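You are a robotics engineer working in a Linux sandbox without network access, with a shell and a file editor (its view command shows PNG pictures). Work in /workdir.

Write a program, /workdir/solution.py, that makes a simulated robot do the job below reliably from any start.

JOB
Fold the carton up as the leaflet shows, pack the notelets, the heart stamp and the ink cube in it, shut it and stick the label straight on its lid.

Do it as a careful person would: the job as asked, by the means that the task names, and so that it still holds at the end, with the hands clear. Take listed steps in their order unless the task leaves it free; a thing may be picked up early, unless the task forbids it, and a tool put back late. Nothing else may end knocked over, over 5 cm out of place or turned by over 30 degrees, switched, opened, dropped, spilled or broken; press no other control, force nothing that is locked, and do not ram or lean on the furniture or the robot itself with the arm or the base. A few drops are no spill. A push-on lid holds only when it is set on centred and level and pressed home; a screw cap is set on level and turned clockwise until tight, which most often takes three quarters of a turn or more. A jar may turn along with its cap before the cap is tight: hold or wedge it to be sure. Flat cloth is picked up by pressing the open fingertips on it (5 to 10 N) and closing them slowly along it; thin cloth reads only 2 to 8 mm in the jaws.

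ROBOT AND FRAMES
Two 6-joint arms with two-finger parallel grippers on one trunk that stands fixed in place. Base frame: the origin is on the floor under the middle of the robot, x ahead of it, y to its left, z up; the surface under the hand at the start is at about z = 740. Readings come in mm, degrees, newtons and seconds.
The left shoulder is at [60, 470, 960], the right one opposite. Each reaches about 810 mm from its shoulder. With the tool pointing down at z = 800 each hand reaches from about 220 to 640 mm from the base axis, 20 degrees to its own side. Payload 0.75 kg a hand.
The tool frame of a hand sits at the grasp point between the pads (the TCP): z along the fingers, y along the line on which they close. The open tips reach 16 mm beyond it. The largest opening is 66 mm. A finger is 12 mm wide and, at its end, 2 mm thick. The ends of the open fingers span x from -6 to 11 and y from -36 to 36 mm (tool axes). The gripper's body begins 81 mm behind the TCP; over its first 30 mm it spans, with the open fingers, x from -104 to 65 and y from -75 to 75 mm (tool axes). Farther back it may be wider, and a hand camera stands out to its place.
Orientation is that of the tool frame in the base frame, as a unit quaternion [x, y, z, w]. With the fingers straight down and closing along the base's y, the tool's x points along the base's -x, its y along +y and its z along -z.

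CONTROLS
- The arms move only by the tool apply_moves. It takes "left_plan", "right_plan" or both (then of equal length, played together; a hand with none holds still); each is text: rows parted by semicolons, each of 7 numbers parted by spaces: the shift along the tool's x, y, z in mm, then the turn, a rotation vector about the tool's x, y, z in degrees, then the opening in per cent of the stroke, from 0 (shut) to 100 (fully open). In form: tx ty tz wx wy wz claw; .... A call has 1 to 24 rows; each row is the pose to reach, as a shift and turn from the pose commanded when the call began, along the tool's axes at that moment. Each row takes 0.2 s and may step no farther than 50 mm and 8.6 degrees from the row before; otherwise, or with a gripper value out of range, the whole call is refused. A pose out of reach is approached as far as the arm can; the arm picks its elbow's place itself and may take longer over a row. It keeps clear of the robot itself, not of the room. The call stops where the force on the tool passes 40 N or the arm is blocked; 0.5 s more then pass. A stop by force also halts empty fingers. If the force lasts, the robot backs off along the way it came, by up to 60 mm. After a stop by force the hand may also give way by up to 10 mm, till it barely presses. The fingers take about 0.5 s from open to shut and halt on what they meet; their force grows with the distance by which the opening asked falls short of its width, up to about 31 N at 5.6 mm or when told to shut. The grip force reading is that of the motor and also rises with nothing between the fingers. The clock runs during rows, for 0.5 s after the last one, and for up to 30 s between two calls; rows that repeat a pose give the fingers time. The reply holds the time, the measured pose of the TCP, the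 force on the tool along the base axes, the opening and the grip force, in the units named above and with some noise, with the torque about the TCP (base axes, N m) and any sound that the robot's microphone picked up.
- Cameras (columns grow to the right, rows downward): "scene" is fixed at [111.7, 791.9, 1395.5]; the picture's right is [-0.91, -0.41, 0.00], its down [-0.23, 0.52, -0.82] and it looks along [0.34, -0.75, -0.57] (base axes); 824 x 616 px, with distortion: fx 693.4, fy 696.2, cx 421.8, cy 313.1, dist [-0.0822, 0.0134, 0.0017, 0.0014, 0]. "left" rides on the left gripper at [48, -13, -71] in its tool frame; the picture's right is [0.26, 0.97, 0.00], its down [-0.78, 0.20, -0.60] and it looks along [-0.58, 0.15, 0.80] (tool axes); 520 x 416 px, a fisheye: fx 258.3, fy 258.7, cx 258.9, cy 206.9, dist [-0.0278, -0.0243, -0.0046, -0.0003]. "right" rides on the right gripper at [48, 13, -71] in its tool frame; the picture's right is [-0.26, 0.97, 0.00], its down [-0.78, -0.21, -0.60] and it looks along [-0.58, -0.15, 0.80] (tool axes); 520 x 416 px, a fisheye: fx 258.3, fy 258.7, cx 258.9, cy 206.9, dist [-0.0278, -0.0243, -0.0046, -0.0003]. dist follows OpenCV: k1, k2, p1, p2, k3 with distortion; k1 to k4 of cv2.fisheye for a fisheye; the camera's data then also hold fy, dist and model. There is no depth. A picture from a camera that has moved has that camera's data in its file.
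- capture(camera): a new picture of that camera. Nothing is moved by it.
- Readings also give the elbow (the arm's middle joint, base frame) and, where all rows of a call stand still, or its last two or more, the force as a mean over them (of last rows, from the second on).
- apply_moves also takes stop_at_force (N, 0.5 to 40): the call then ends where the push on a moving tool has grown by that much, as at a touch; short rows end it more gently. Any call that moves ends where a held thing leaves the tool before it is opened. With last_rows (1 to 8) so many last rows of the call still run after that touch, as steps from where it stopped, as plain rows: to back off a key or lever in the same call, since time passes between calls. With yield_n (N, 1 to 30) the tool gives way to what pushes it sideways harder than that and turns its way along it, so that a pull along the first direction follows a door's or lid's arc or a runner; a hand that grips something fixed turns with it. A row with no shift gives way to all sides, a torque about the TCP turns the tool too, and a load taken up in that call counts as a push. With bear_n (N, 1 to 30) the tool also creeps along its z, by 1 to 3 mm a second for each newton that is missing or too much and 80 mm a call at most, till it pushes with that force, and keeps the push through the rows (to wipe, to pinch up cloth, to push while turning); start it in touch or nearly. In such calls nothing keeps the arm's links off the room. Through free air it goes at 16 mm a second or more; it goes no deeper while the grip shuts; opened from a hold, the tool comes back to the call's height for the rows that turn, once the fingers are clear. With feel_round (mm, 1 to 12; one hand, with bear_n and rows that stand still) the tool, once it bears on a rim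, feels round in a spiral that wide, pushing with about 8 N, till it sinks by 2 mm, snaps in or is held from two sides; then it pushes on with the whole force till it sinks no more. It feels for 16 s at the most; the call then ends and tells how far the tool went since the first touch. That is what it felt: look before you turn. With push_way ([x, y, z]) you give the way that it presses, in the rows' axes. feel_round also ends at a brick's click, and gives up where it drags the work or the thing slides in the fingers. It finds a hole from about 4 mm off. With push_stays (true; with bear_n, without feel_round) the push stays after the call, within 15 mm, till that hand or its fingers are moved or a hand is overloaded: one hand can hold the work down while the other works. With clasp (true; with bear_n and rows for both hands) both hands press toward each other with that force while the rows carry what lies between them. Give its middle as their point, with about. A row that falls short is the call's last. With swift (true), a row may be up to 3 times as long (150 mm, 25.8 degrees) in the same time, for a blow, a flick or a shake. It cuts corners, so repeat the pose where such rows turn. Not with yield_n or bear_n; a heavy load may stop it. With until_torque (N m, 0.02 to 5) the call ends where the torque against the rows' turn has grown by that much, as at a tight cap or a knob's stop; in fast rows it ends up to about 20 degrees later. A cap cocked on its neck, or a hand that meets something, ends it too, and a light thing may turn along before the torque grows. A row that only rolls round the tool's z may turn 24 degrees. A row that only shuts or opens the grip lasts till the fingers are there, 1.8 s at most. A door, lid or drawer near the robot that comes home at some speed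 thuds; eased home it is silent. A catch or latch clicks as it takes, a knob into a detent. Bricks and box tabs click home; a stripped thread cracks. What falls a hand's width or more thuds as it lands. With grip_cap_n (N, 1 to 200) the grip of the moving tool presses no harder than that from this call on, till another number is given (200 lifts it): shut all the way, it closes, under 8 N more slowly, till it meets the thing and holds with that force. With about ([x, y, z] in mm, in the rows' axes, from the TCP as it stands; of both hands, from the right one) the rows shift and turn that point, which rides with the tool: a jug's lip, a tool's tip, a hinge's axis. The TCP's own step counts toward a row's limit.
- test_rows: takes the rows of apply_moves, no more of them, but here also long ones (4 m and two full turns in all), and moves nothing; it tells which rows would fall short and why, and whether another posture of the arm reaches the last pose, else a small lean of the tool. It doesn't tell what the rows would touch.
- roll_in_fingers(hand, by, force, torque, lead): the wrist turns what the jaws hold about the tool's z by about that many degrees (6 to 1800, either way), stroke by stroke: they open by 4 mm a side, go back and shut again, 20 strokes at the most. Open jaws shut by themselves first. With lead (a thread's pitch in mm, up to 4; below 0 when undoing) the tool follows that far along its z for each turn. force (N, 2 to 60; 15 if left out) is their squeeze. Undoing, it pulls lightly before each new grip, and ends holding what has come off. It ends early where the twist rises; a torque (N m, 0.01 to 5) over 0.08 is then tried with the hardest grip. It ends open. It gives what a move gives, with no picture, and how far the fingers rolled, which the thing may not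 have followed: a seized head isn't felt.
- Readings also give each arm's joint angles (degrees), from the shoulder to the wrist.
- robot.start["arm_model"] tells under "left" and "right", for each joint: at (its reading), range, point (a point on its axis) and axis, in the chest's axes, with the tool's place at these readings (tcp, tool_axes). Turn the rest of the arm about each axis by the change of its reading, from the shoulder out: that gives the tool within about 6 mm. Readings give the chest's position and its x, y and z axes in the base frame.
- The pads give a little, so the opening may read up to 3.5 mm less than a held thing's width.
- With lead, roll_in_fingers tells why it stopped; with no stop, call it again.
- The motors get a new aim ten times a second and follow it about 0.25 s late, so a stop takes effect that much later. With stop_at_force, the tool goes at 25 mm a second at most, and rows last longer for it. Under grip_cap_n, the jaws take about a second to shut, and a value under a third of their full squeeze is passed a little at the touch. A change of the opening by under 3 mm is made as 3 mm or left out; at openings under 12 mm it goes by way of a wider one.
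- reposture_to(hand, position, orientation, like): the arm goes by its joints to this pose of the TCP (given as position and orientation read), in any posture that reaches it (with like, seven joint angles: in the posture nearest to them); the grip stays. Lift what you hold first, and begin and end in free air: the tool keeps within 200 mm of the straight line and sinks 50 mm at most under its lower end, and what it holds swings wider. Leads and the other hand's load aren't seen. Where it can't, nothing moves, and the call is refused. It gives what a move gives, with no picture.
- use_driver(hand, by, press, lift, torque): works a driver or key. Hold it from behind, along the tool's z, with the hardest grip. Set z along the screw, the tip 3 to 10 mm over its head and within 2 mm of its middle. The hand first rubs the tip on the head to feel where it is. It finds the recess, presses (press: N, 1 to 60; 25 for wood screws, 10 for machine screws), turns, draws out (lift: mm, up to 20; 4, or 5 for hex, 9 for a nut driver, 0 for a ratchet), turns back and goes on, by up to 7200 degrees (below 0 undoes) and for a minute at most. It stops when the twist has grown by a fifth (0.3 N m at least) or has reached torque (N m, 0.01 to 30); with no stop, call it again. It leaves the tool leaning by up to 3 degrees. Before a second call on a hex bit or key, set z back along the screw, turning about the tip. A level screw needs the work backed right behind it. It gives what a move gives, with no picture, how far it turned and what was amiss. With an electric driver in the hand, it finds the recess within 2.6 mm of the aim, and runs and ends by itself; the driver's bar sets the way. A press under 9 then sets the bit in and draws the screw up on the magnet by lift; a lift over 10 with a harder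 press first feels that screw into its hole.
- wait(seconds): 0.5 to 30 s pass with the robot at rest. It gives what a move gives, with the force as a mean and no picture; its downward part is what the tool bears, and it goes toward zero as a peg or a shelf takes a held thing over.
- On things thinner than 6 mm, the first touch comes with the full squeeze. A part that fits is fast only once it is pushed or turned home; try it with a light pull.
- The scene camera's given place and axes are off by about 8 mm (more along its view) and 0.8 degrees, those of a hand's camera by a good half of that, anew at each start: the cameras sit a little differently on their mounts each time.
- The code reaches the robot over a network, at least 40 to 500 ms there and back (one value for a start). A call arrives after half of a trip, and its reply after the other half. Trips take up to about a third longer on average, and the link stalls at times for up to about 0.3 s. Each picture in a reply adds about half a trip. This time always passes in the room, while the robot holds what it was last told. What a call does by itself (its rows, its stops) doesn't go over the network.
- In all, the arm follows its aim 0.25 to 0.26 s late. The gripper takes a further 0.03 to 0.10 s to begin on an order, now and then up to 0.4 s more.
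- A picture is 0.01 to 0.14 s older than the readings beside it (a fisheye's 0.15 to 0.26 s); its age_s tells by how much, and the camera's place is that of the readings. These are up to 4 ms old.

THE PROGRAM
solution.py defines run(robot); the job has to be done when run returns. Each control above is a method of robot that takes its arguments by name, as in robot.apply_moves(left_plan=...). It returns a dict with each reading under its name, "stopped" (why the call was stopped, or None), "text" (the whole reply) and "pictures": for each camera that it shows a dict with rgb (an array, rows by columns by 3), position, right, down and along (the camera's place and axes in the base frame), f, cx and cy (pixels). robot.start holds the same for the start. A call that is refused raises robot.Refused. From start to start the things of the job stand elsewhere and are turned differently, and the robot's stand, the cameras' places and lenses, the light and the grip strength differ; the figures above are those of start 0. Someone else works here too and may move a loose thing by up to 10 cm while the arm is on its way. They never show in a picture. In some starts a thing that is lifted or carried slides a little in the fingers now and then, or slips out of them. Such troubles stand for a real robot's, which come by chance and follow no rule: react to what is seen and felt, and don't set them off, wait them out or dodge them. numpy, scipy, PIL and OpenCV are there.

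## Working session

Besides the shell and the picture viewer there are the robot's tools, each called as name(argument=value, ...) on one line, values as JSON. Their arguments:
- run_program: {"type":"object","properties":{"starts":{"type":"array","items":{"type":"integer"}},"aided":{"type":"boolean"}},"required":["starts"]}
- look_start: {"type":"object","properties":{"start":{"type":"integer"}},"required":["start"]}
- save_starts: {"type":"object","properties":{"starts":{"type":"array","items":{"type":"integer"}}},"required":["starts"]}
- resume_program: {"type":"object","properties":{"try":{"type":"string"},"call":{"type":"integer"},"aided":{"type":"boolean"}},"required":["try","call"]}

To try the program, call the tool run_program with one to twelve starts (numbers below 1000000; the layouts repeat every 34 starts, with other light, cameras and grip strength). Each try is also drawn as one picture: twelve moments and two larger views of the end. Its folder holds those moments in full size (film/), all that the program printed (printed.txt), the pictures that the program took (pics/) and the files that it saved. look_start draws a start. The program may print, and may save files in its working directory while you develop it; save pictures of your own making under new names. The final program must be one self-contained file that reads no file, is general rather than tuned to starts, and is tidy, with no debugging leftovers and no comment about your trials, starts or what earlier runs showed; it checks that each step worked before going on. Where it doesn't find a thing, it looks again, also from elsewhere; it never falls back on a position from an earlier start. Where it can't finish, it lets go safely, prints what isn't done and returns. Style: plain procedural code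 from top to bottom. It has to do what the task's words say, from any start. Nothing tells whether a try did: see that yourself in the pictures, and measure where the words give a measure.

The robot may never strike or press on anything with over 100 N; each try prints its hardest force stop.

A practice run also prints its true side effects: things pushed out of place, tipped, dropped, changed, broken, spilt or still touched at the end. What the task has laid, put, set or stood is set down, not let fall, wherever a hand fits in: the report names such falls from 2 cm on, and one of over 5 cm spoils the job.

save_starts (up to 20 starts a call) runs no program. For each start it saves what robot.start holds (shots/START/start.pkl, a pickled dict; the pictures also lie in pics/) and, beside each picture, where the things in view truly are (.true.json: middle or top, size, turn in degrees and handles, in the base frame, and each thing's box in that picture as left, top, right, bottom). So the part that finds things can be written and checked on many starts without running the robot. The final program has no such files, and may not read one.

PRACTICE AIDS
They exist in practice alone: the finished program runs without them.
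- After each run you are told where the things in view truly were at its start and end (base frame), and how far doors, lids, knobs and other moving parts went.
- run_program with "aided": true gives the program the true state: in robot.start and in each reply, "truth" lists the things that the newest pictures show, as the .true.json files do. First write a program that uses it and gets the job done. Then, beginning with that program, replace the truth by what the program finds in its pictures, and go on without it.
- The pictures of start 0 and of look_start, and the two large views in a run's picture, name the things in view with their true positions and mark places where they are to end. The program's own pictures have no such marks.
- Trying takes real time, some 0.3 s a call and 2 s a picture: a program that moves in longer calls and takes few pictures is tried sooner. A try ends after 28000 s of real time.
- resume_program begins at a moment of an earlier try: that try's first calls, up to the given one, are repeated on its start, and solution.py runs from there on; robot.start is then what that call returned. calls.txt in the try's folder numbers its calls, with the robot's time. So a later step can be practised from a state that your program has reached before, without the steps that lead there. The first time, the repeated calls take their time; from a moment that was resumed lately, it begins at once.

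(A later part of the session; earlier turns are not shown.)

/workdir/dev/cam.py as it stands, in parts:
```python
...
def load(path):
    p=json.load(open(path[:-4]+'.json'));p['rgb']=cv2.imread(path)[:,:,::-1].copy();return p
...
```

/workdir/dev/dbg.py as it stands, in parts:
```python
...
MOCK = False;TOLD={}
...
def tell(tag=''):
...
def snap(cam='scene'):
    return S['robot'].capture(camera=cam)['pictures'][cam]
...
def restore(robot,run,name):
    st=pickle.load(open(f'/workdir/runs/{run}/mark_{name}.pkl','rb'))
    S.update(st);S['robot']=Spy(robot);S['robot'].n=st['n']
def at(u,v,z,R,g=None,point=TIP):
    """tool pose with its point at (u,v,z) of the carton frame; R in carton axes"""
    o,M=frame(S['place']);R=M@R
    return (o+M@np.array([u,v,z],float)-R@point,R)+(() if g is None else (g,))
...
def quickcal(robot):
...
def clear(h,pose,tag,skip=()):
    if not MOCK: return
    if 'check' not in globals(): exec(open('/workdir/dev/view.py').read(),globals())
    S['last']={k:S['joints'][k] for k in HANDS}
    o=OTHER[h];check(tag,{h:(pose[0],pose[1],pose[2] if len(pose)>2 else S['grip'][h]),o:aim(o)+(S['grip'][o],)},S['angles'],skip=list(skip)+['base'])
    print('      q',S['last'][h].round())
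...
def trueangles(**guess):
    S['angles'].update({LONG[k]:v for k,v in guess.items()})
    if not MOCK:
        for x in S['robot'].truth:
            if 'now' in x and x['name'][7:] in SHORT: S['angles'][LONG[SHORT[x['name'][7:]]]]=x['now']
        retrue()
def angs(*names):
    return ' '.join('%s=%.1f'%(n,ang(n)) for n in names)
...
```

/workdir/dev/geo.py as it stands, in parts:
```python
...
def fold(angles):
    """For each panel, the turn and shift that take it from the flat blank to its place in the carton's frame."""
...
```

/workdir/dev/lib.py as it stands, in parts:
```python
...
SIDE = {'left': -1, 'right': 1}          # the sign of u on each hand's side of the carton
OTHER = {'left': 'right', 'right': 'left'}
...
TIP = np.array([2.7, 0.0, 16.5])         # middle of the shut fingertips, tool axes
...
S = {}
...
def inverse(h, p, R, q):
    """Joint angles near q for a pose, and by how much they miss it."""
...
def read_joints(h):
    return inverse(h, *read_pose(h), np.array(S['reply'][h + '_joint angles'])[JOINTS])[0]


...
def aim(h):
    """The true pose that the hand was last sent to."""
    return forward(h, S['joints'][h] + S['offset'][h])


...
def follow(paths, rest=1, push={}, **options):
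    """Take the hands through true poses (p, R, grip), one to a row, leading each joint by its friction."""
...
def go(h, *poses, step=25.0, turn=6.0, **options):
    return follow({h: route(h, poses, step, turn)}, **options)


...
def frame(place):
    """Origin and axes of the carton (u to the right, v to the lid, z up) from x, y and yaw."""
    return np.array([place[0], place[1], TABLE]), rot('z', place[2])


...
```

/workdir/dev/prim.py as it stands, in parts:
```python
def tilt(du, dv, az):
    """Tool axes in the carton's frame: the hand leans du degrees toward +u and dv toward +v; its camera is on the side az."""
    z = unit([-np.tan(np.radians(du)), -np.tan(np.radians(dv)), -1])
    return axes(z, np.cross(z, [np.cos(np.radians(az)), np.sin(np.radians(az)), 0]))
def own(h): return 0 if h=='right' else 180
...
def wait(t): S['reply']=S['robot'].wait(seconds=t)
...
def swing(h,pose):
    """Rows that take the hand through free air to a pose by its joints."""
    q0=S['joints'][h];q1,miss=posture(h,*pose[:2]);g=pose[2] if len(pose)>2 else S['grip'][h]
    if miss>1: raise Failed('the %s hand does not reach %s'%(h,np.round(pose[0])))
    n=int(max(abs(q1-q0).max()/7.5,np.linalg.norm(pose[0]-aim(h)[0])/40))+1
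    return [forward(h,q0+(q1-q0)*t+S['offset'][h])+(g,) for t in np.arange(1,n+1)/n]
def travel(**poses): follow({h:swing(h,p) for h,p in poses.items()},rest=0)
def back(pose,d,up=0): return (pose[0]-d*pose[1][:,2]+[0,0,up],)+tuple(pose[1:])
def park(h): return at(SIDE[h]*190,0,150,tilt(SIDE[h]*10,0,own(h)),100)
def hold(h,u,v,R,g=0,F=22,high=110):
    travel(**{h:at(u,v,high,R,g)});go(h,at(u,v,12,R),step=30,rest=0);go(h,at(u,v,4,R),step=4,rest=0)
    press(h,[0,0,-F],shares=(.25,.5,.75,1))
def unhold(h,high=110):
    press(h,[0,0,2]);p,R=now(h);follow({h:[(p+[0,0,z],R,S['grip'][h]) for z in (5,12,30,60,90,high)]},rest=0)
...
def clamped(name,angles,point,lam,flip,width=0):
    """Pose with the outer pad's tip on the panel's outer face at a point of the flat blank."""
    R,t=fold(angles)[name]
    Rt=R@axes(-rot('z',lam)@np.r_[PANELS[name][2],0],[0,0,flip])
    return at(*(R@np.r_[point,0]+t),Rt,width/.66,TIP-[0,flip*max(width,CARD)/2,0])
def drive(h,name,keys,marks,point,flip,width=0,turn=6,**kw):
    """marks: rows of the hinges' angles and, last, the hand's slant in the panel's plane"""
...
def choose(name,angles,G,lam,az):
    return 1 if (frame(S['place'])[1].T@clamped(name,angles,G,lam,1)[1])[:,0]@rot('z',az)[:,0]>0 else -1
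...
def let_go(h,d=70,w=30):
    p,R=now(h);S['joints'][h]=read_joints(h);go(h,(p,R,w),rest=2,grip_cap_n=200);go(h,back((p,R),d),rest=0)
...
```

```bash
cd /workdir/dev; cat >> prim.py <<'E'

def on_wall(name,a,u,hh,R,off=2.5,g=0):
    w=1 if name=='back' else -1
    Rw,t=fold({name:a})[name]
    return at(*(Rw@[u,w*(46+hh),-off]+t),R,g),frame(S['place'])[1]@Rw[:,2]
def overbend(h,w,goals,u=-55,hh=38):
    s=SIDE[h];name={1:'back',-1:'front'}[w];k=name[0].upper();A=S['angles'];a=A[name]
    def Rof(a): return tilt(s*np.interp(a,[60,150],[45,25]),np.interp(a,[60,150],[30,5]),own(OTHER[h])) if w>0 else tilt(s*20,-np.interp(a,[70,150],[25,12]),own(OTHER[h]))
    p=on_wall(name,a-18,u,hh,Rof(a))[0]
    travel(**{h:back(p,90,20)});go(h,back(p,60),p,step=15,rest=0);clear(h,p,'behind');snap(h);tell('behind')
    last=a-18
    for g,F in goals:
        path=[on_wall(name,x,u,hh,Rof(x))[0] for x in np.linspace(last,g,int((g-last)/6)+2)[1:]];last=g
        A[name]=g
        follow({h:path},push={h:(F*on_wall(name,g,u,hh,Rof(g))[1],TIP)},rest=1);clear(h,path[-1],'at %d'%g);snap(h);tell('to %d %d N'%(g,F));print(angs(k,'lid'))
    wait(4);tell('held');snap()
    follow({h:[on_wall(name,x,u,hh,Rof(x))[0] for x in np.linspace(last,66,12)[1:]]},rest=0);A[name]=88
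    go(h,back(aim(h),70,20),rest=0);snap(h);tell('free');print(angs(k,'lid'))
E
cat > e17.py <<'E'
def run(robot):
    if MOCK: quickcal(robot);S['place']=np.array([355,57,-90.]);globals()['retrue']=lambda:0;S['angles']={};trueangles(F=72,B=52,Lfe=7,Lbe=11)
    else: restore(robot,'023_start11','walls')
    travel(left=park('left'));snap('left');trueangles();tell('')
    hold('right',132,0,tilt(30,0,0),100)
    overbend('left',1,[(90,1),(120,3),(135,8),(150,15)])
    overbend('left',-1,[(90,1),(120,3),(135,8),(150,15)],-30)
    unhold('right');travel(left=park('left'),right=park('right'));snap('left');tell('');wait(20);snap('right');tell('');snap();print(angs('F','B','lid'))
E
./b e17.py 11 50 | grep -v "^\[\|^[FB]="
```

```text
calibration [0. 0. 0. 0. 0. 0. 0. 0. 0. 0. 0. 0. 0. 0. 0. 0. 0. 0. 0. 0. 0. 0. 0. 0. 0. 0. 0.] 0
MARK cal call 19
behind | L lim 17 plat 225 table 34 back:3 lid:-1 left back ear:3 left wing:-7 | R lim 34 plat 99 table 38 right top:4 right inner:2 | hands 186
      q [25. 53. 78. 54. 68. 96.]
at 90 | L lim 28 plat 187 table 64 back:0 lid:1 left back ear:2 left wing:-0 | R lim 34 plat 99 table 38 right top:4 right inner:2 | hands 183
      q [29. 42. 90. 51. 58. 94.]
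at 120 | L lim 33 plat 156 table 67 back:2 lid:5 left wing:6 | R lim 34 plat 99 table 38 right top:4 right inner:2 | hands 163
      q [34. 37. 98. 47. 48. 94.]
at 135 | L lim 35 plat 140 table 65 back:1 | R lim 34 plat 99 table 38 right top:4 right inner:2 | hands 153
      q [ 36.  35. 101.  43.  42.  96.]
at 150 | L lim 36 plat 126 table 61 back:2 | R lim 34 plat 99 table 38 right top:4 right inner:2 | hands 145
      q [ 39.  34. 103.  39.  37. 100.]
behind | L lim 32 plat -8 table 63 | R lim 34 plat 99 table 38 right top:4 right inner:2 | hands 137
      q [  66.   25.  123.  -69.   15. -143.]
at 90 | L lim 4 plat 21 table 74 front:1 | R lim 34 plat 99 table 38 right top:4 right inner:2 | hands 121
      q [  61.   24.  120.  -44.   13. -171.]
Traceback (most recent call last):
  File "/workdir/dev/mock.py", line 48, in <module>
    m=Mock(n,mod);mod.run(m);print('start',n,'time %.0f calls %d'%(m.t,m.calls))
                  ~~~~~~~^^^
  File "/workdir/solution.py", line 788, in run
    overbend('left',-1,[(90,1),(120,3),(135,8),(150,15)],-30)
    ~~~~~~~~^^^^^^^^^^^^^^^^^^^^^^^^^^^^^^^^^^^^^^^^^^^^^^^^^
  File "/workdir/solution.py", line 778, in overbend
    follow({h:path},push={h:(F*on_wall(name,g,u,hh,Rof(g))[1],TIP)},rest=1);clear(h,path[-1],'at %d'%g);snap(h);tell('to %d %d N'%(g,F));print(angs(k,'lid'))
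    ~~~~~~^^^^^^^^^^^^^^^^^^^^^^^^^^^^^^^^^^^^^^^^^^^^^^^^^^^^^^^^^^^^^^^^^
  File "/workdir/solution.py", line 191, in follow
    raise Failed('the %s hand does not reach %s %s' % (h, np.round(p), np.round(new)))
sol.Failed: the left hand does not reach [307.  95. 793.] [  60.   24.  119.  -39.   12. -177.]
```

```bash
cd /workdir/dev; sed -i 's/else tilt(s\*20,-np.interp(a,\[70,150\],\[25,12\]),own(OTHER\[h\]))/else tilt(s*15,-np.interp(a,[70,150],[15,12]),own(h))/' prim.py; ./b e17.py 11 50 | grep -v "^\[\|^[FB]=" | tail -11
```

```text
behind | L lim 44 plat 15 table 68 | R lim 34 plat 99 table 38 right top:4 right inner:2 | hands 101
      q [ 63.  26. 115. -18.  20. -13.]
at 90 | L lim 44 plat 38 table 78 front:-0 | R lim 34 plat 99 table 38 right top:4 right inner:2 | hands 87
      q [ 60.  26. 112. -12.  23. -22.]
at 120 | L lim 43 plat 55 table 75 front:1 | R lim 34 plat 99 table 38 right top:4 right inner:2 | hands 74
      q [ 57.  27. 109.  -6.  24. -30.]
at 135 | L lim 41 plat 61 table 69 front:2 | R lim 34 plat 99 table 38 right top:4 right inner:2 | hands 69
      q [ 55.  29. 108.  -4.  24. -33.]
at 150 | L lim 40 plat 66 table 62 front:2 | R lim 34 plat 99 table 38 right top:4 right inner:2 | hands 65
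      q [ 54.  30. 107.  -2.  24. -35.]
start 11 time 138 calls 66
```

resume_program(try="023_start11", call=131, aided=true)

```text
start 11: the program ran to its end; ended at 334 s after 47 calls; force stops 0; side effects: none; picture: runs/031_start11/film.png
truly, at the start (base frame, mm): carton middle [362.0, 33.0, 741.0], turned -90.0 degrees; notelets middle [407.0, -319.0, 755.0], turned -87.0 degrees; carton inside top [366.0, 33.0, 742.0], turned -90.0 degrees; heart stamp middle [497.0, -330.0, 757.0], turned -98.0 degrees; ink cube middle [577.0, -316.0, 755.0], turned -85.0 degrees; label middle [378.0, 384.0, 815.0], turned -123.0 degrees; carton left outer wall middle [362.0, 134.0, 741.0], turned to -0.0 degrees (shut 90.0, open 0.0); carton left front ear middle [292.0, 126.0, 741.0], turned to -0.0 degrees (shut 90.0, open 0.0); carton left wall top middle [362.0, 162.0, 741.0], turned to -0.0 degrees (shut 90.0, open 0.0); carton front wall middle [291.0, 33.0, 741.0], turned to 0.0 degrees (shut 90.0, open 0.0); carton left inner wall middle [362.0, 188.0, 741.0], turned to -0.0 degrees (shut 90.0, open 0.0); carton left back ear middle [431.0, 126.0, 741.0], turned to 0.0 degrees (shut 90.0, open 0.0); carton back wall middle [433.0, 33.0, 741.0], turned to -0.0 degrees (shut 90.0, open 0.0); carton right front ear middle [292.0, -60.0, 741.0], turned to -0.0 degrees (shut 90.0, open 0.0); carton left lid wing middle [504.0, 119.0, 741.0], turned to 0.0 degrees (shut 90.0, open 0.0); carton right outer wall middle [362.0, -68.0, 741.0], turned to -0.0 degrees (shut 90.0, open 0.0)
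truly, at the end (base frame, mm): carton middle [356.0, 57.0, 741.0], turned -90.0 degrees; notelets middle [407.0, -319.0, 755.0], turned -87.0 degrees; carton inside top [360.0, 57.0, 742.0], turned -90.0 degrees; heart stamp middle [497.0, -330.0, 757.0], turned -98.0 degrees; ink cube middle [577.0, -316.0, 755.0], turned -85.0 degrees; label middle [376.0, 384.0, 815.0], turned -127.0 degrees; carton right inner wall middle [355.0, -98.0, 741.0], turned to 0.6 degrees (shut 90.0, open 0.0); carton right lid wing middle [473.0, -30.0, 805.0], turned to 1.2 degrees (shut 90.0, open 0.0); carton right wall top middle [355.0, -72.0, 741.0], turned to -0.7 degrees (shut 90.0, open 0.0); carton right front ear middle [302.0, -36.0, 763.0], turned to 0.3 degrees (shut 90.0, open 0.0); carton left lid wing middle [475.0, 142.0, 804.0], turned to -1.5 degrees (shut 90.0, open 0.0); carton left front ear middle [306.0, 150.0, 764.0], turned to 7.5 degrees (shut 90.0, open 0.0); carton right back ear middle [419.0, -37.0, 756.0], turned to -1.2 degrees (shut 90.0, open 0.0); carton left inner wall middle [357.0, 211.0, 741.0], turned to -0.1 degrees (shut 90.0, open 0.0); carton right outer wall middle [355.0, -44.0, 741.0], turned to 0.0 degrees (shut 90.0, open 0.0); carton left wall top middle [357.0, 185.0, 741.0], turned to -0.1 degrees (shut 90.0, open 0.0)
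truly, parts that move: carton left outer wall turns from 90 (shut) to 0 (open) degrees: -0 at the start, -0.1 to 0.4 on the way, 0.3 at the end; carton left front ear turns from 90 (shut) to 0 (open) degrees: -0 at the start, -4.1 to 58.9 on the way, 7.5 at the end; carton left wall top turns from 90 (shut) to 0 (open) degrees: -0 at the start, -0.1 to -0 on the way, -0.1 at the end; carton front wall turns from 90 (shut) to 0 (open) degrees: 0 at the start, 0 to 72.2 on the way, 71.6 at the end; carton left inner wall turns from 90 (shut) to 0 (open) degrees: -0 at the start, -0.1 to -0 on the way, -0.1 at the end; carton left back ear turns from 90 (shut) to 0 (open) degrees: 0 at the start, 0 to 55.5 on the way, 11.3 at the end; carton back wall turns from 90 (shut) to 0 (open) degrees: -0 at the start, -0.1 to 55.2 on the way, 41.8 at the end; carton right front ear turns from 90 (shut) to 0 (open) degrees: -0 at the start, -1.2 to 0.3 on the way, 0.3 at the end
  46.3  45.9] e[ 6.  -3.   7.2] w0 R[132.4   1.6   3.9] e[ 2.6 -0.8 -3.1] w66
B=41.7 lid=-0.9
[145] to 120 3 N | Lfe=8 | [355  56 741] -90 t0 | L[-49.2  17.3  32.2] e[  5.8 -12.5  -3.1] w0 R[132.5   1.6   3.8] e[ 2.7 -0.8 -3.2] w66
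B=41.7 lid=nan
[147] to 135 8 N |  | [355  56 741] -90 t0 | L[-46.6  -8.5  22.5] e[  8.4 -30.   -7.4] w0 R[132.5   1.6   3.8] e[ 2.7 -0.8 -3.2] w66
B=nan lid=nan
[149] to 150 15 N |  | [355  56 741] -90 t0 | L[-49.8 -28.3   6.8] e[  5.2 -43.  -15.8] w0 R[132.5   1.6   3.8] e[ 2.7 -0.8 -3.2] w66
B=nan lid=nan
[150] held |  | [355  56 741] -90 t0 | L[-50.  -28.6   7.2] e[  5.  -43.3 -15.4] w0 R[132.5   1.7   3.7] e[ 2.7 -0.7 -3.3] w66
[154] free |  | [355  56 741] -90 t0 | JOINTS [ 21.  41.  78.  50.  78. 113.] [ 20.  41.  80.  50.  76. 100.] R[132.4   1.4   4.1] e[ 2.6 -0.9 -2.8] w66
B=nan lid=-0.9
[158] behind |  | [356  56 741] -90 t0 | JOINTS [ 62.  26. 104.  -7.  38. -17.] [ 62.  25. 115. -17.  21. -14.] L[-10.1 -70.   61.7] e[19.9  1.1 32.2] w0 R[132.1   1.6   4.2] e[ 2.3 -0.7 -2.7] w66
[160] to 90 1 N |  | [356  56 741] -90 t0 | JOINTS [ 59.  26. 101.  -4.  41. -23.] [ 59.  26. 112. -10.  24. -23.] L[-13.3 -42.4  70.7] e[16.7  6.8 31.9] w0 R[132.1   1.6   4.2] e[ 2.3 -0.7 -2.7] w66
F=71.6 lid=nan
[162] to 120 3 N |  | [356  56 741] -90 t0 | JOINTS [ 55.  28.  99.  -1.  41. -27.] [ 56.  27. 109.  -5.  25. -31.] L[-20.5 -19.2  63. ] e[ 9.5 10.7 27.7] w0 R[132.1   1.6   4.2] e[ 2.3 -0.7 -2.7] w66
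F=71.6 lid=nan
[164] to 135 8 N |  | [356  56 741] -90 t0 | JOINTS [ 53.  30.  98.  -1.  41. -28.] [ 55.  29. 108.  -3.  25. -34.] L[-32.8  -5.3  52.9] e[-2.8 16.1 22.9] w0 R[132.1   1.7   4.2] e[ 2.3 -0.6 -2.7] w66
F=71.6 lid=nan
[166] to 150 15 N |  | [356  56 741] -90 t0 | JOINTS [ 51.  31.  98.   0.  40. -30.] [ 54.  31. 106.  -1.  25. -36.] L[-42.6   2.1  38.8] e[-12.6  16.8  16.2] w0 R[132.    1.8   4.2] e[ 2.1 -0.6 -2.7] w66
F=71.6 lid=nan
[167] held |  | [356  56 741] -90 t0 | JOINTS [ 51.  32.  98.   0.  40. -30.] [ 54.  31. 106.  -1.  25. -36.] L[-42.3   2.7  38.8] e[-12.3  17.5  16.2] w0 R[132.    1.7   4.3] e[ 2.1 -0.7 -2.7] w66
[171] free |  | [356  56 741] -90 t0 | JOINTS [ 62.  14. 102.  -5.  52. -20.] [ 62.  10. 117. -10.  35. -21.] R[132.    1.8   4.2] e[ 2.1 -0.6 -2.7] w66
F=71.6 lid=-0.9
[175]  |  | [356  57 741] -90 t0 | JOINTS [ 35.   9. 101.  10.  70. -52.] [ 32.   6. 113.  11.  57. -63.]
[177]  |  | [356  57 741] -90 t0 | JOINTS [ 35.   8. 102.  10.  70. -52.] [ 32.   6. 113.  11.  57. -63.]
F=nan B=nan lid=nan
```

```bash
cd /workdir/runs/031_start11; head -12 printed.txt | cut -c1-260; python3 - <<'E'
import pickle
for n in (150,154,158):
    st=pickle.load(open(f'mark_{n}.pkl','rb'));print(n,{k:v for k,v in st['reply'].items() if k not in('truth','text') and not k.startswith(('right','chest'))})
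E
```

```text
[133]  | B=55 F=72 | [355  57 741] -90 t0 |
[141] behind | B=35 Lbe=11 Lwing=-2 | [356  56 741] -90 t0 | JOINTS [ 21.  50.  76.  54.  70. 101.] [25. 53. 77. 55. 70. 97.] L[-82.4 113.4  48.5] e[-27.4  35.2  27.3] w0 R[132.3   1.7   3.8] e[ 2.4 -0.6 -3.2] w66
[143] to 90 1 N | B=42 | [356  56 741] -90 t0 | L[-49.   46.3  45.9] e[ 6.  -3.   7.2] w0 R[132.4   1.6   3.9] e[ 2.6 -0.8 -3.1] w66
B=41.7 lid=-0.9
[145] to 120 3 N | Lfe=8 | [355  56 741] -90 t0 | L[-49.2  17.3  32.2] e[  5.8 -12.5  -3.1] w0 R[132.5   1.6   3.8] e[ 2.7 -0.8 -3.2] w66
B=41.7 lid=nan
[147] to 135 8 N |  | [355  56 741] -90 t0 | L[-46.6  -8.5  22.5] e[  8.4 -30.   -7.4] w0 R[132.5   1.6   3.8] e[ 2.7 -0.8 -3.2] w66
B=nan lid=nan
[149] to 150 15 N |  | [355  56 741] -90 t0 | L[-49.8 -28.3   6.8] e[  5.2 -43.  -15.8] w0 R[132.5   1.6   3.8] e[ 2.7 -0.8 -3.2] w66
B=nan lid=nan
[150] held |  | [355  56 741] -90 t0 | L[-50.  -28.6   7.2] e[  5.  -43.3 -15.4] w0 R[132.5   1.7   3.7] e[ 2.7 -0.7 -3.3] w66
[154] free |  | [355  56 741] -90 t0 | JOINTS [ 21.  41.  78.  50.  78. 113.] [ 20.  41.  80.  50.  76. 100.] R[132.4   1.4   4.1] e[ 2.6 -0.9 -2.8] w66
150 {'stopped': None, 'time': 275.4, 'left_position': [330.9, 115.4, 763.9], 'left_orientation': [-0.677, 0.703, -0.069, -0.206], 'left_ft_force': [5.1, -4.3, -5.0], 'left_mean force': [5.89, -4.71, -4.96], 'left_moment': [0.0, 0.19, -0.02], 'left_width': 0.0, 'left_grip_force': 25.5, 'left_joint angles': [42.0, 35.1, 0.0, 104.1, 38.8, 41.0, 100.0], 'left_elbow': [224.0, 322.0, 1171.0]}
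154 {'stopped': None, 'time': 280.6, 'left_position': [454.0, 160.7, 872.6], 'left_orientation': [0.747, -0.518, 0.033, 0.415], 'left_ft_force': [0.7, 0.2, -5.6], 'left_moment': [-0.06, -0.13, 0.14], 'left_width': 0.0, 'left_grip_force': 25.5, 'left_joint angles': [20.8, 40.6, 0.0, 78.5, 49.9, 77.8, 112.4], 'left_elbow': [285.0, 384.9, 1148.8], "left joints allow a turn about the tool's z of": [280.0, -60.0]}
158 {'stopped': None, 'time': 290.7, 'left_position': [284.3, 70.5, 819.0], 'left_orientation': [0.668, 0.736, -0.004, 0.114], 'left_ft_force': [-3.1, 6.8, 2.2], 'left_moment': [0.17, 0.15, 0.02], 'left_width': 0.0, 'left_grip_force': 25.3, 'left_joint angles': [62.5, 25.7, 0.0, 103.9, -6.6, 38.1, -17.2], 'left_elbow': [145.1, 306.9, 1204.9], "left joints allow a turn about the tool's z of": [150.0, -190.0]}
```

View /workdir/runs/031_start11/film.png

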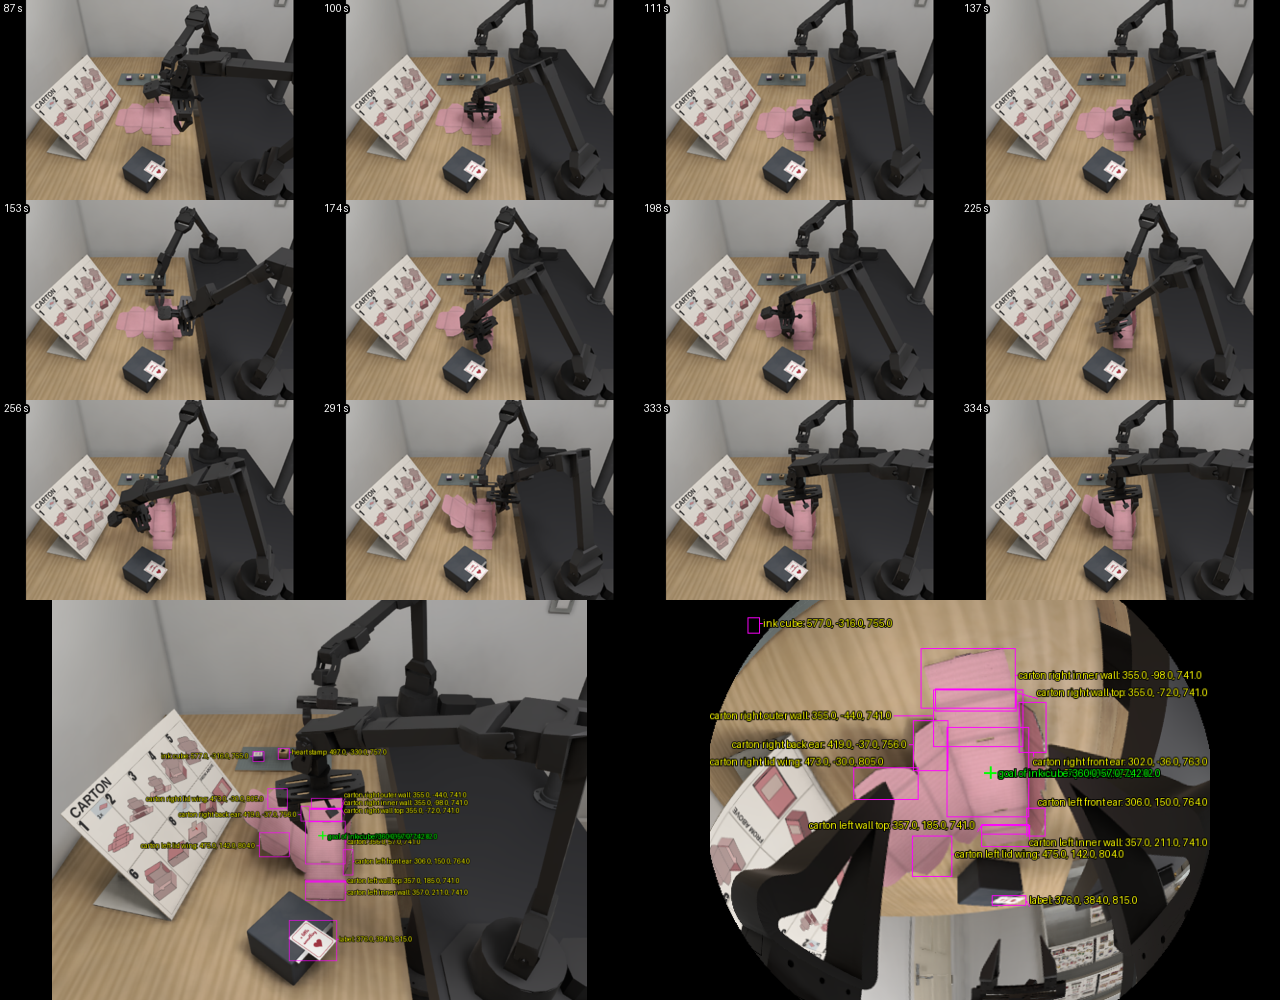

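```bash
cd /workdir/dev; grep -c "NOTE\|HALT" ../runs/031_start11/printed.txt; grep "NOTE\|HALT" ../runs/031_start11/printed.txt | head; sed -n '134,158p' ../runs/031_start11/calls.txt | cut -c1-150; cat > e18.py <<'E'
def run(robot):
    restore(robot,'031_start11',150)
    h='left';name='back';s=-1;u=-55;hh=38
    def Rof(a): return tilt(s*np.interp(a,[60,150],[45,25]),np.interp(a,[60,150],[30,5]),own(OTHER[h]))
    def st():
        print(S['robot'].n,read_joints(h).round(),S['joints'][h].round(),inverse(h,*S['command'][h],S['joints'][h])[0].round(),[l for l in S['reply']['text'].split('\n') if not l.startswith(('left_','right_','chest','time'))])
    follow({h:[on_wall(name,x,u,hh,Rof(x))[0] for x in np.linspace(150,66,12)[1:]]},rest=0);st()
    go(h,back(aim(h),70,20),rest=0);st();wait(2);st()
    p=on_wall('front',54,-30,38,tilt(-15,-15,180))[0]
    path=swing(h,back(p,90,20));print(len(path))
    follow({h:path[:20]},rest=0);st()
    follow({h:path[20:]},rest=0);st()
    pickle.dump(S['robot'].log,open('log.pkl','wb'))
E
cat lib.py geo.py dbg.py prim.py e18.py > ../solution.py
```

```text
0
134 246.0 s apply_moves
135 247.4 s apply_moves
136 248.4 s apply_moves
137 250.1 s apply_moves
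138 255.5 s apply_moves
139 260.2 s apply_moves
140 262.4 s apply_moves
141 262.5 s capture
142 265.2 s apply_moves
143 265.3 s capture
144 267.4 s apply_moves
145 267.5 s capture
146 269.0 s apply_moves
147 269.1 s capture
148 270.6 s apply_moves
149 270.7 s capture
150 275.4 s wait
151 275.5 s capture
152 278.6 s apply_moves
153 280.6 s apply_moves
154 280.8 s capture
155 286.3 s apply_moves
156 288.5 s apply_moves
157 290.7 s apply_moves
158 290.8 s capture
```

resume_program(try="031_start11", call=150, aided=true)

```text
start 11: the program ran to its end; ended at 290 s after 5 calls; force stops 0; side effects: stationery box right inner is still touched; picture: runs/032_start11/film.png
truly, at the start (base frame, mm): carton middle [362.0, 33.0, 741.0], turned -90.0 degrees; notelets middle [407.0, -319.0, 755.0], turned -87.0 degrees; carton inside top [366.0, 33.0, 742.0], turned -90.0 degrees; heart stamp middle [497.0, -330.0, 757.0], turned -98.0 degrees; ink cube middle [577.0, -316.0, 755.0], turned -85.0 degrees; label middle [378.0, 384.0, 815.0], turned -123.0 degrees; carton left outer wall middle [362.0, 134.0, 741.0], turned to -0.0 degrees (shut 90.0, open 0.0); carton left front ear middle [292.0, 126.0, 741.0], turned to -0.0 degrees (shut 90.0, open 0.0); carton left wall top middle [362.0, 162.0, 741.0], turned to -0.0 degrees (shut 90.0, open 0.0); carton front wall middle [291.0, 33.0, 741.0], turned to 0.0 degrees (shut 90.0, open 0.0); carton left inner wall middle [362.0, 188.0, 741.0], turned to -0.0 degrees (shut 90.0, open 0.0); carton left back ear middle [431.0, 126.0, 741.0], turned to 0.0 degrees (shut 90.0, open 0.0); carton back wall middle [433.0, 33.0, 741.0], turned to -0.0 degrees (shut 90.0, open 0.0); carton right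 front ear middle [292.0, -60.0, 741.0], turned to -0.0 degrees (shut 90.0, open 0.0); carton left lid wing middle [504.0, 119.0, 741.0], turned to 0.0 degrees (shut 90.0, open 0.0); carton right outer wall middle [362.0, -68.0, 741.0], turned to -0.0 degrees (shut 90.0, open 0.0)
truly, at the end (base frame, mm): carton middle [355.0, 56.0, 741.0], turned -90.0 degrees; notelets middle [407.0, -319.0, 755.0], turned -87.0 degrees; carton inside top [359.0, 56.0, 742.0], turned -90.0 degrees; heart stamp middle [497.0, -330.0, 757.0], turned -98.0 degrees; ink cube middle [577.0, -316.0, 755.0], turned -85.0 degrees; label middle [376.0, 385.0, 815.0], turned -127.0 degrees; carton right wall top middle [354.0, -73.0, 741.0], turned to -0.8 degrees (shut 90.0, open 0.0); carton right inner wall middle [354.0, -99.0, 741.0], turned to 1.0 degrees (shut 90.0, open 0.0); carton right outer wall middle [355.0, -45.0, 741.0], turned to -0.1 degrees (shut 90.0, open 0.0); carton right front ear middle [301.0, -37.0, 763.0], turned to 0.3 degrees (shut 90.0, open 0.0); carton right back ear middle [418.0, -38.0, 756.0], turned to -1.2 degrees (shut 90.0, open 0.0); carton right lid wing middle [473.0, -31.0, 805.0], turned to 1.2 degrees (shut 90.0, open 0.0); carton left front ear middle [305.0, 149.0, 764.0], turned to 7.5 degrees (shut 90.0, open 0.0); carton front wall middle [302.0, 56.0, 764.0], turned to 71.6 degrees (shut 90.0, open 0.0); carton back wall middle [420.0, 55.0, 758.0], turned to 41.7 degrees (shut 90.0, open 0.0); carton lid middle [473.0, 55.0, 804.0], turned to -0.9 degrees (shut 90.0, open 0.0)
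truly, parts that move: carton left outer wall turns from 90 (shut) to 0 (open) degrees: -0 at the start, -0 to 0.3 on the way, 0.3 at the end; carton left front ear turns from 90 (shut) to 0 (open) degrees: -0 at the start, -0 to 7.5 on the way, 7.5 at the end; carton left wall top turns from 90 (shut) to 0 (open) degrees: -0 at the start, -0.1 to -0 on the way, -0.1 at the end; carton front wall turns from 90 (shut) to 0 (open) degrees: 0 at the start, 0 to 71.7 on the way, 71.6 at the end; carton left inner wall turns from 90 (shut) to 0 (open) degrees: -0 at the start, -0.1 to -0 on the way, -0.1 at the end; carton left back ear turns from 90 (shut) to 0 (open) degrees: 0 at the start, 0 to 11.3 on the way, 11.3 at the end; carton back wall turns from 90 (shut) to 0 (open) degrees: -0 at the start, -0 to 55.2 on the way, 41.7 at the end; carton right front ear turns from 90 (shut) to 0 (open) degrees: -0 at the start, -0 to 0.3 on the way, 0.3 at the end
151 [ 27.  46.  82.  55.  68. 108.] [26. 48. 82. 55. 67. 96.] [26. 49. 82. 55. 67. 96.] ["left joints allow a turn about the tool's z of: [270.0, -70.0]"]
152 [ 20.  42.  80.  50.  76. 100.] [ 20.  41.  80.  50.  76. 100.] [ 20.  40.  80.  50.  76. 100.] ["left joints allow a turn about the tool's z of: [270.0, -70.0]"]
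153 [ 20.  42.  80.  50.  77. 100.] [ 20.  41.  80.  50.  76. 100.] [ 20.  40.  80.  50.  76. 100.] []
16
155 [ 64.   7. 118. -11.  37. -20.] [ 64.   7. 118. -11.  37. -20.] [ 64.   6. 118. -11.  36. -20.] ["left joints allow a turn about the tool's z of: [150.0, -190.0]"]
155 [ 64.   7. 118. -11.  37. -20.] [ 64.   7. 118. -11.  37. -20.] [ 64.   6. 118. -11.  36. -20.] ["left joints allow a turn about the tool's z of: [150.0, -190.0]"]
```

```bash
cd /workdir/dev; cat > e19.py <<'E'
def run(robot):
    if MOCK: quickcal(robot);S['place']=np.array([355,57,-90.]);globals()['retrue']=lambda:0;S['angles']={};trueangles(F=72,B=55,Lfe=7,Lbe=11)
    else: restore(robot,'023_start11','walls')
    travel(left=park('left'));snap('left');trueangles();tell('')
    hold('right',132,0,tilt(30,0,0),100)
    h='left';s=-1;w=1;name='back';ear='left back ear';A=S['angles'];L=s*w;G=(s*99,71)
    flip=choose(ear,dict(A,**{name:0,ear:55}),G,L*20,-90)
    p,R,_=clamped(ear,A,G,L*55,flip)
    travel(**{h:back((p,R,50),70)});go(h,(p,R),step=15,rest=0)
    go(h,(p,R,0),rest=3,grip_cap_n=200);tell('shut')
    M=[(A[name],A[ear],L*55),(85,0,L*55),(104,-15,L*55),(122,-35,L*42),(136,-50,L*32),(150,-60,L*25)]
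    for a,b in zip(M,M[1:]):
        drive(h,ear,[name,ear],[a,b],G,flip,rest=1);snap();tell(str(b));print(angs('B','Lbe','lid'),S['reply']['left_width'],frame(S['place'])[1].T@-aim(h)[1][:,2])
    wait(4);tell('held')
    drive(h,ear,[name,ear],M[:0:-1],G,flip);let_go(h);snap(h);tell('free');print(angs('B','Lbe','lid'))
    overbend('left',-1,[(90,1),(120,3),(135,8),(150,15)],-30)
    unhold('right');travel(left=park('left'),right=park('right'));snap('left');tell('');wait(20);snap();tell('');print(angs('F','B','lid'))
E
./b e19.py 11 70 | grep -v "^\[\|^F=" | head -22
```

```text
calibration [0. 0. 0. 0. 0. 0. 0. 0. 0. 0. 0. 0. 0. 0. 0. 0. 0. 0. 0. 0. 0. 0. 0. 0. 0. 0. 0.] 0
MARK cal call 19
left back ear [ 85.   0. -55.] | L lim 36 plat 157 table 55 | R lim 34 plat 99 table 38 right top:4 right inner:2 | hands 190
      q [  28.   34.  107.   56.   40. -105.]
B=-0.0 Lbe=0.0 lid=nan 0.0 [-0.6  0.1  0.8]
left back ear [104. -15. -55.] | L lim 39 plat 139 table 56 | R lim 34 plat 99 table 38 right top:4 right inner:2 | hands 181
      q [  31.   31.  113.   62.   30. -132.]
B=-0.0 Lbe=0.0 lid=nan 0.0 [-0.6 -0.1  0.8]
left back ear [122. -35. -42.] | L lim 13 plat 151 table 56 | R lim 34 plat 99 table 38 right top:4 right inner:2 | hands 205
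      q [  29.   32.  111.   66.   36. -162.]
B=-0.0 Lbe=0.0 lid=nan 0.0 [-0.6  0.   0.8]
left back ear [136. -50. -32.] | L lim 9 plat 143 table 62 | R lim 34 plat 99 table 38 right top:4 right inner:2 | hands 192
      q [  31.   32.  107.   53.   39. -166.]
B=-0.0 Lbe=0.0 lid=nan 0.0 [-0.5  0.1  0.8]
left back ear [150. -60. -25.] | L lim 10 plat 124 table 68 | R lim 34 plat 99 table 38 right top:4 right inner:2 | hands 169
      q [  35.   31.  107.   43.   35. -165.]
B=-0.0 Lbe=0.0 lid=nan 0.0 [-0.5  0.   0.9]
left back ear [136. -50. -32.] | L lim 9 plat 143 table 62 | R lim 34 plat 99 table 38 right top:4 right inner:2 | hands 192
      q [  31.   32.  107.   53.   39. -166.]
left back ear [122. -35. -42.] | L lim 13 plat 151 table 56 | R lim 34 plat 99 table 38 right top:4 right inner:2 | hands 205
      q [  29.   32.  111.   66.   36. -162.]
left back ear [104. -15. -55.] | L lim 39 plat 139 table 56 | R lim 34 plat 99 table 38 right top:4 right inner:2 | hands 181
```

resume_program(try="023_start11", call=131, aided=true)

```text
start 11: the program ran to its end; ended at 325 s after 46 calls; force stops 0; side effects: none; picture: runs/033_start11/film.png
truly, at the start (base frame, mm): carton middle [362.0, 33.0, 741.0], turned -90.0 degrees; notelets middle [407.0, -319.0, 755.0], turned -87.0 degrees; carton inside top [366.0, 33.0, 742.0], turned -90.0 degrees; heart stamp middle [497.0, -330.0, 757.0], turned -98.0 degrees; ink cube middle [577.0, -316.0, 755.0], turned -85.0 degrees; label middle [378.0, 384.0, 815.0], turned -123.0 degrees; carton left outer wall middle [362.0, 134.0, 741.0], turned to -0.0 degrees (shut 90.0, open 0.0); carton left front ear middle [292.0, 126.0, 741.0], turned to -0.0 degrees (shut 90.0, open 0.0);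 carton left wall top middle [362.0, 162.0, 741.0], turned to -0.0 degrees (shut 90.0, open 0.0); carton front wall middle [291.0, 33.0, 741.0], turned to 0.0 degrees (shut 90.0, open 0.0); carton left inner wall middle [362.0, 188.0, 741.0], turned to -0.0 degrees (shut 90.0, open 0.0); carton left back ear middle [431.0, 126.0, 741.0], turned to 0.0 degrees (shut 90.0, open 0.0); carton back wall middle [433.0, 33.0, 741.0], turned to -0.0 degrees (shut 90.0, open 0.0); carton right front ear middle [292.0, -60.0, 741.0], turned to -0.0 degrees (shut 90.0, open 0.0); carton left lid wing middle [504.0, 119.0, 741.0], turned to 0.0 degrees (shut 90.0, open 0.0); carton right outer wall middle [362.0, -68.0, 741.0], turned to -0.0 degrees (shut 90.0, open 0.0)
truly, at the end (base frame, mm): carton middle [355.0, 56.0, 742.0], turned -90.0 degrees; notelets middle [407.0, -319.0, 755.0], turned -87.0 degrees; carton inside top [359.0, 56.0, 743.0], turned -90.0 degrees; heart stamp middle [497.0, -330.0, 757.0], turned -98.0 degrees; ink cube middle [577.0, -316.0, 755.0], turned -85.0 degrees; label middle [378.0, 384.0, 815.0], turned -123.0 degrees; carton right lid wing middle [424.0, -29.0, 836.0], turned to 1.2 degrees (shut 90.0, open 0.0); carton left lid wing middle [426.0, 142.0, 834.0], turned to 0.5 degrees (shut 90.0, open 0.0); carton right inner wall middle [354.0, -99.0, 741.0], turned to 1.4 degrees (shut 90.0, open 0.0); carton left inner wall middle [356.0, 211.0, 742.0], turned to 1.3 degrees (shut 90.0, open 0.0); carton right wall top middle [354.0, -72.0, 741.0], turned to 0.1 degrees (shut 90.0, open 0.0); carton right back ear middle [407.0, -37.0, 765.0], turned to -1.2 degrees (shut 90.0, open 0.0); carton right front ear middle [303.0, -35.0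, 766.0], turned to -20.2 degrees (shut 90.0, open 0.0); carton left wall top middle [356.0, 184.0, 741.0], turned to 1.3 degrees (shut 90.0, open 0.0); carton left front ear middle [307.0, 149.0, 764.0], turned to -11.4 degrees (shut 90.0, open 0.0); label feeder middle [418.0, 358.0, 777.0], turned -123.0 degrees
truly, parts that move: carton left outer wall turns from 90 (shut) to 0 (open) degrees: -0 at the start, -3.2 to 4.3 on the way, 0.4 at the end; carton left front ear turns from 90 (shut) to 0 (open) degrees: -0 at the start, -47.6 to 7.7 on the way, -11.4 at the end; carton left wall top turns from 90 (shut) to 0 (open) degrees: -0 at the start, -0.1 to 1.7 on the way, 1.3 at the end; carton front wall turns from 90 (shut) to 0 (open) degrees: 0 at the start, 0 to 158.2 on the way, 92.3 at the end; carton left inner wall turns from 90 (shut) to 0 (open) degrees: -0 at the start, -0.1 to 1.3 on the way, 1.3 at the end; carton left back ear turns from 90 (shut) to 0 (open) degrees: 0 at the start, -61.9 to 11.6 on the way, -13.4 at the end; carton back wall turns from 90 (shut) to 0 (open) degrees: -0 at the start, -0 to 75.9 on the way, 75.6 at the end; carton right front ear turns from 90 (shut) to 0 (open) degrees: -0 at the start, -46.6 to 0.3 on the way, -20.2 at the end
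1] -90 t0 | L[-98.3  54.9  24.2] e[ 0.2 -1.2  0.1] w1 R[133.7   0.2   3.6] e[ 1.6 -0.8 -2.6] w66
[142] (85, 0, -55) | Lbe=0 | [355  56 742] -90 t0 | L[-98.6  47.1  25.3] e[ 0.4 -1.1 -0.3] w1 R[133.7   0.2   3.6] e[ 1.6 -0.8 -2.6] w66
B=nan Lbe=0.1 lid=nan 0.7 [-0.6  0.1  0.8]
[144] (104, -15, -55) | Lbe=-15 | [355  56 742] -90 t0 | L[-97.8  45.2  26.7] e[ 0.3 -1.2  0.1] w1 R[133.7   0.2   3.6] e[ 1.6 -0.8 -2.6] w66
B=nan Lbe=-14.8 lid=nan 0.7 [-0.6 -0.1  0.8]
[146] (122, -35, -42) | Lbe=-36 Lout=2 Rin=9 Rout=-19 Rtop=6 | [354  54 749] -90 t4 | L[-93.2  46.2  31.2] e[1.2 1.  1.5] w1 R[133.7   0.1   3.6] e[ 1.6 -0.9 -2.6] w66
B=nan Lbe=-35.6 lid=nan 1.0 [-0.6  0.   0.8]
[148] (136, -50, -32) | Lbe=-51 | [354  54 749] -90 t4 | L[-88.6  44.5  34.3] e[1.3 2.8 2.1] w1 R[133.7   0.2   3.5] e[ 1.7 -0.9 -2.7] w66
B=nan Lbe=-51.1 lid=nan 1.0 [-0.5  0.1  0.8]
[150] (150, -60, -25) | Lbe=-62 Lout=4 | [352  54 748] -89 t5 | L[-86.1  38.9  34.4] e[0.1 3.5 1.9] w1 R[133.4  -0.1   3.5] e[ 1.3 -1.2 -2.7] w66
B=nan Lbe=-61.7 lid=nan 1.4 [-0.5  0.   0.9]
[151] held |  | [352  54 748] -89 t5 | L[-86.   38.4  34.5] e[0.2 3.  2. ] w1 R[133.3  -0.3   3.6] e[ 1.3 -1.3 -2.6] w66
[155] free | Lbe=-13 Rin=2 Rout=-3 Rtop=0 | [354  56 742] -90 t1 | L[-135.4   52.4   85.1] e[ 3.5 -0.7  0.8] w20 R[133.7   0.    3.6] e[ 1.7 -1.  -2.7] w66
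B=nan Lbe=-13.4 lid=nan
[158] behind | Lfe=8 Lout=0 | [354  56 742] -90 t1 | L[-28.5 -70.5  32.4] e[1.5 0.6 3. ] w0 R[133.8   0.    3.6] e[ 1.7 -1.  -2.6] w66
[160] to 90 1 N | B=76 F=94 | [354  56 743] -90 t1 | L[-30.1 -46.8  40.3] e[-0.1  2.4  1.5] w0 R[133.8   0.    3.6] e[ 1.7 -1.  -2.6] w66
F=93.8 lid=nan
[162] to 120 3 N | F=126 Lout=-3 | [354  56 743] -90 t0 | L[-31.9 -24.8  36.2] e[-1.9  5.   0.9] w0 R[133.8   0.    3.6] e[ 1.7 -1.  -2.6] w66
F=126.1 lid=nan
[164] to 135 8 N | F=144 Lfe=-5 Lout=0 Rfe=-4 | [355  56 742] -90 t0 | L[-38.  -10.2  29. ] e[-8.  11.2 -0.9] w0 R[133.8   0.1   3.6] e[ 1.8 -0.9 -2.6] w66
F=143.5 lid=nan
[166] to 150 15 N | F=153 Lfe=-22 Rfe=-21 Rout=-0 | [355  56 741] -90 t0 | L[-37.9  -5.5  21.9] e[-7.9  9.2 -0.6] w0 R[134.    0.1   3.6] e[ 1.9 -1.  -2.6] w66
F=153.1 lid=nan
[167] held | F=158 Lfe=-47 Rfe=-46 | [355  56 741] -90 t0 | L[-39.   -3.1  18.6] e[-9.  11.6 -4. ] w0 R[134.   -0.1   3.7] e[ 2.  -1.1 -2.5] w66
[171] free | F=92 Lfe=-11 Rfe=-20 | [355  56 742] -90 t0 | R[134.   -0.1   3.7] e[ 2.  -1.1 -2.5] w66
F=92.3 lid=nan
[175]  |  | [355  56 742] -90 t1 |
[177]  |  | [355  56 742] -90 t1 |
F=nan B=nan lid=nan
```

```bash
cd /workdir/dev; cat top.py; python3 - <<'E'
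import json,glob
names=set()
for n in range(34):
    for f in glob.glob(f'/workdir/shots/{n}/pics/*.true.json'):
        j=json.load(open(f));j=j['things'] if isinstance(j,dict) and 'things' in j else j
        for t in j:
            if not t['name'].startswith('carton ') and t['name'] not in names: names.add(t['name']);print(n,t)
E
```

```text
from cam import *
import glob
ims=[]
for i in range(34):
    p=load(glob.glob(f'/workdir/shots/{i}/pics/*scene.png')[0])
    s=0.3
    y,x=np.meshgrid(np.arange(560,-640,-1/s),np.arange(900,150,-1/s))
    m=proj(p,np.stack([x,y,0*x+740],-1)).astype('float32')
    im=cv2.remap(cv2.GaussianBlur(p['rgb'],(0,0),.7),m[...,0],m[...,1],1)[:,:,::-1].copy()
    for xx in (200,300,400,500,600,700): 
        r=int((900-xx)*s);im[r,::4]=(0,255,255) if xx!=600 else (0,0,255)
    im[::4,int(560*s)]=(0,255,255)
    cv2.putText(im,str(i),(4,16),0,.55,(0,0,255),2);ims.append(im)
ims+=[ims[0]*0]
W=np.vstack([np.hstack(ims[k*5:k*5+5]) for k in range(7)]);cv2.imwrite('/tmp/m.png',W)
0 {'name': 'carton', 'centre': [304.0, 48.0, 741.0], 'size': [151.0, 92.0, 2.0], 'yaw': -75.0, 'tilt': 0, 'foot_top_z': [740.0, 742.0], 'box': [476, 357, 548, 436]}
0 {'name': 'notelets', 'centre': [573.0, -256.0, 755.0], 'size': [36.0, 56.0, 18.0], 'yaw': 103.0, 'tilt': 0, 'foot_top_z': [746.0, 764.0], 'box': [409, 240, 443, 260]}
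0 {'name': 'heart stamp', 'centre': [482.0, -260.0, 757.0], 'size': [30.0, 30.0, 22.0], 'yaw': 92.0, 'tilt': 0, 'foot_top_z': [746.0, 768.0], 'box': [462, 247, 483, 267]}
0 {'name': 'ink cube', 'centre': [406.0, -288.0, 755.0], 'size': [34.0, 34.0, 19.0], 'yaw': 105.0, 'tilt': 0, 'foot_top_z': [746.0, 765.0], 'box': [507, 250, 528, 269]}
0 {'name': 'label', 'centre': [405.0, 385.0, 815.0], 'size': [48.0, 70.0, 0.0], 'yaw': -53.0, 'tilt': 0, 'foot_top_z': [815.0, 816.0], 'box': [288, 488, 362, 538]}
0 {'name': 'gift box parts board', 'centre': [489.0, -269.0, 743.0], 'size': [140.0, 300.0, 6.0], 'yaw': 99.0, 'tilt': 0, 'foot_top_z': [740.0, 746.0], 'box': [381, 233, 557, 293]}
3 {'name': 'label feeder', 'centre': [394.0, 277.0, 777.0], 'size': [120.0, 118.0, 75.0], 'yaw': -70.0, 'tilt': 0, 'foot_top_z': [740.0, 815.0], 'box': [170, 224, 259, 309]}
```

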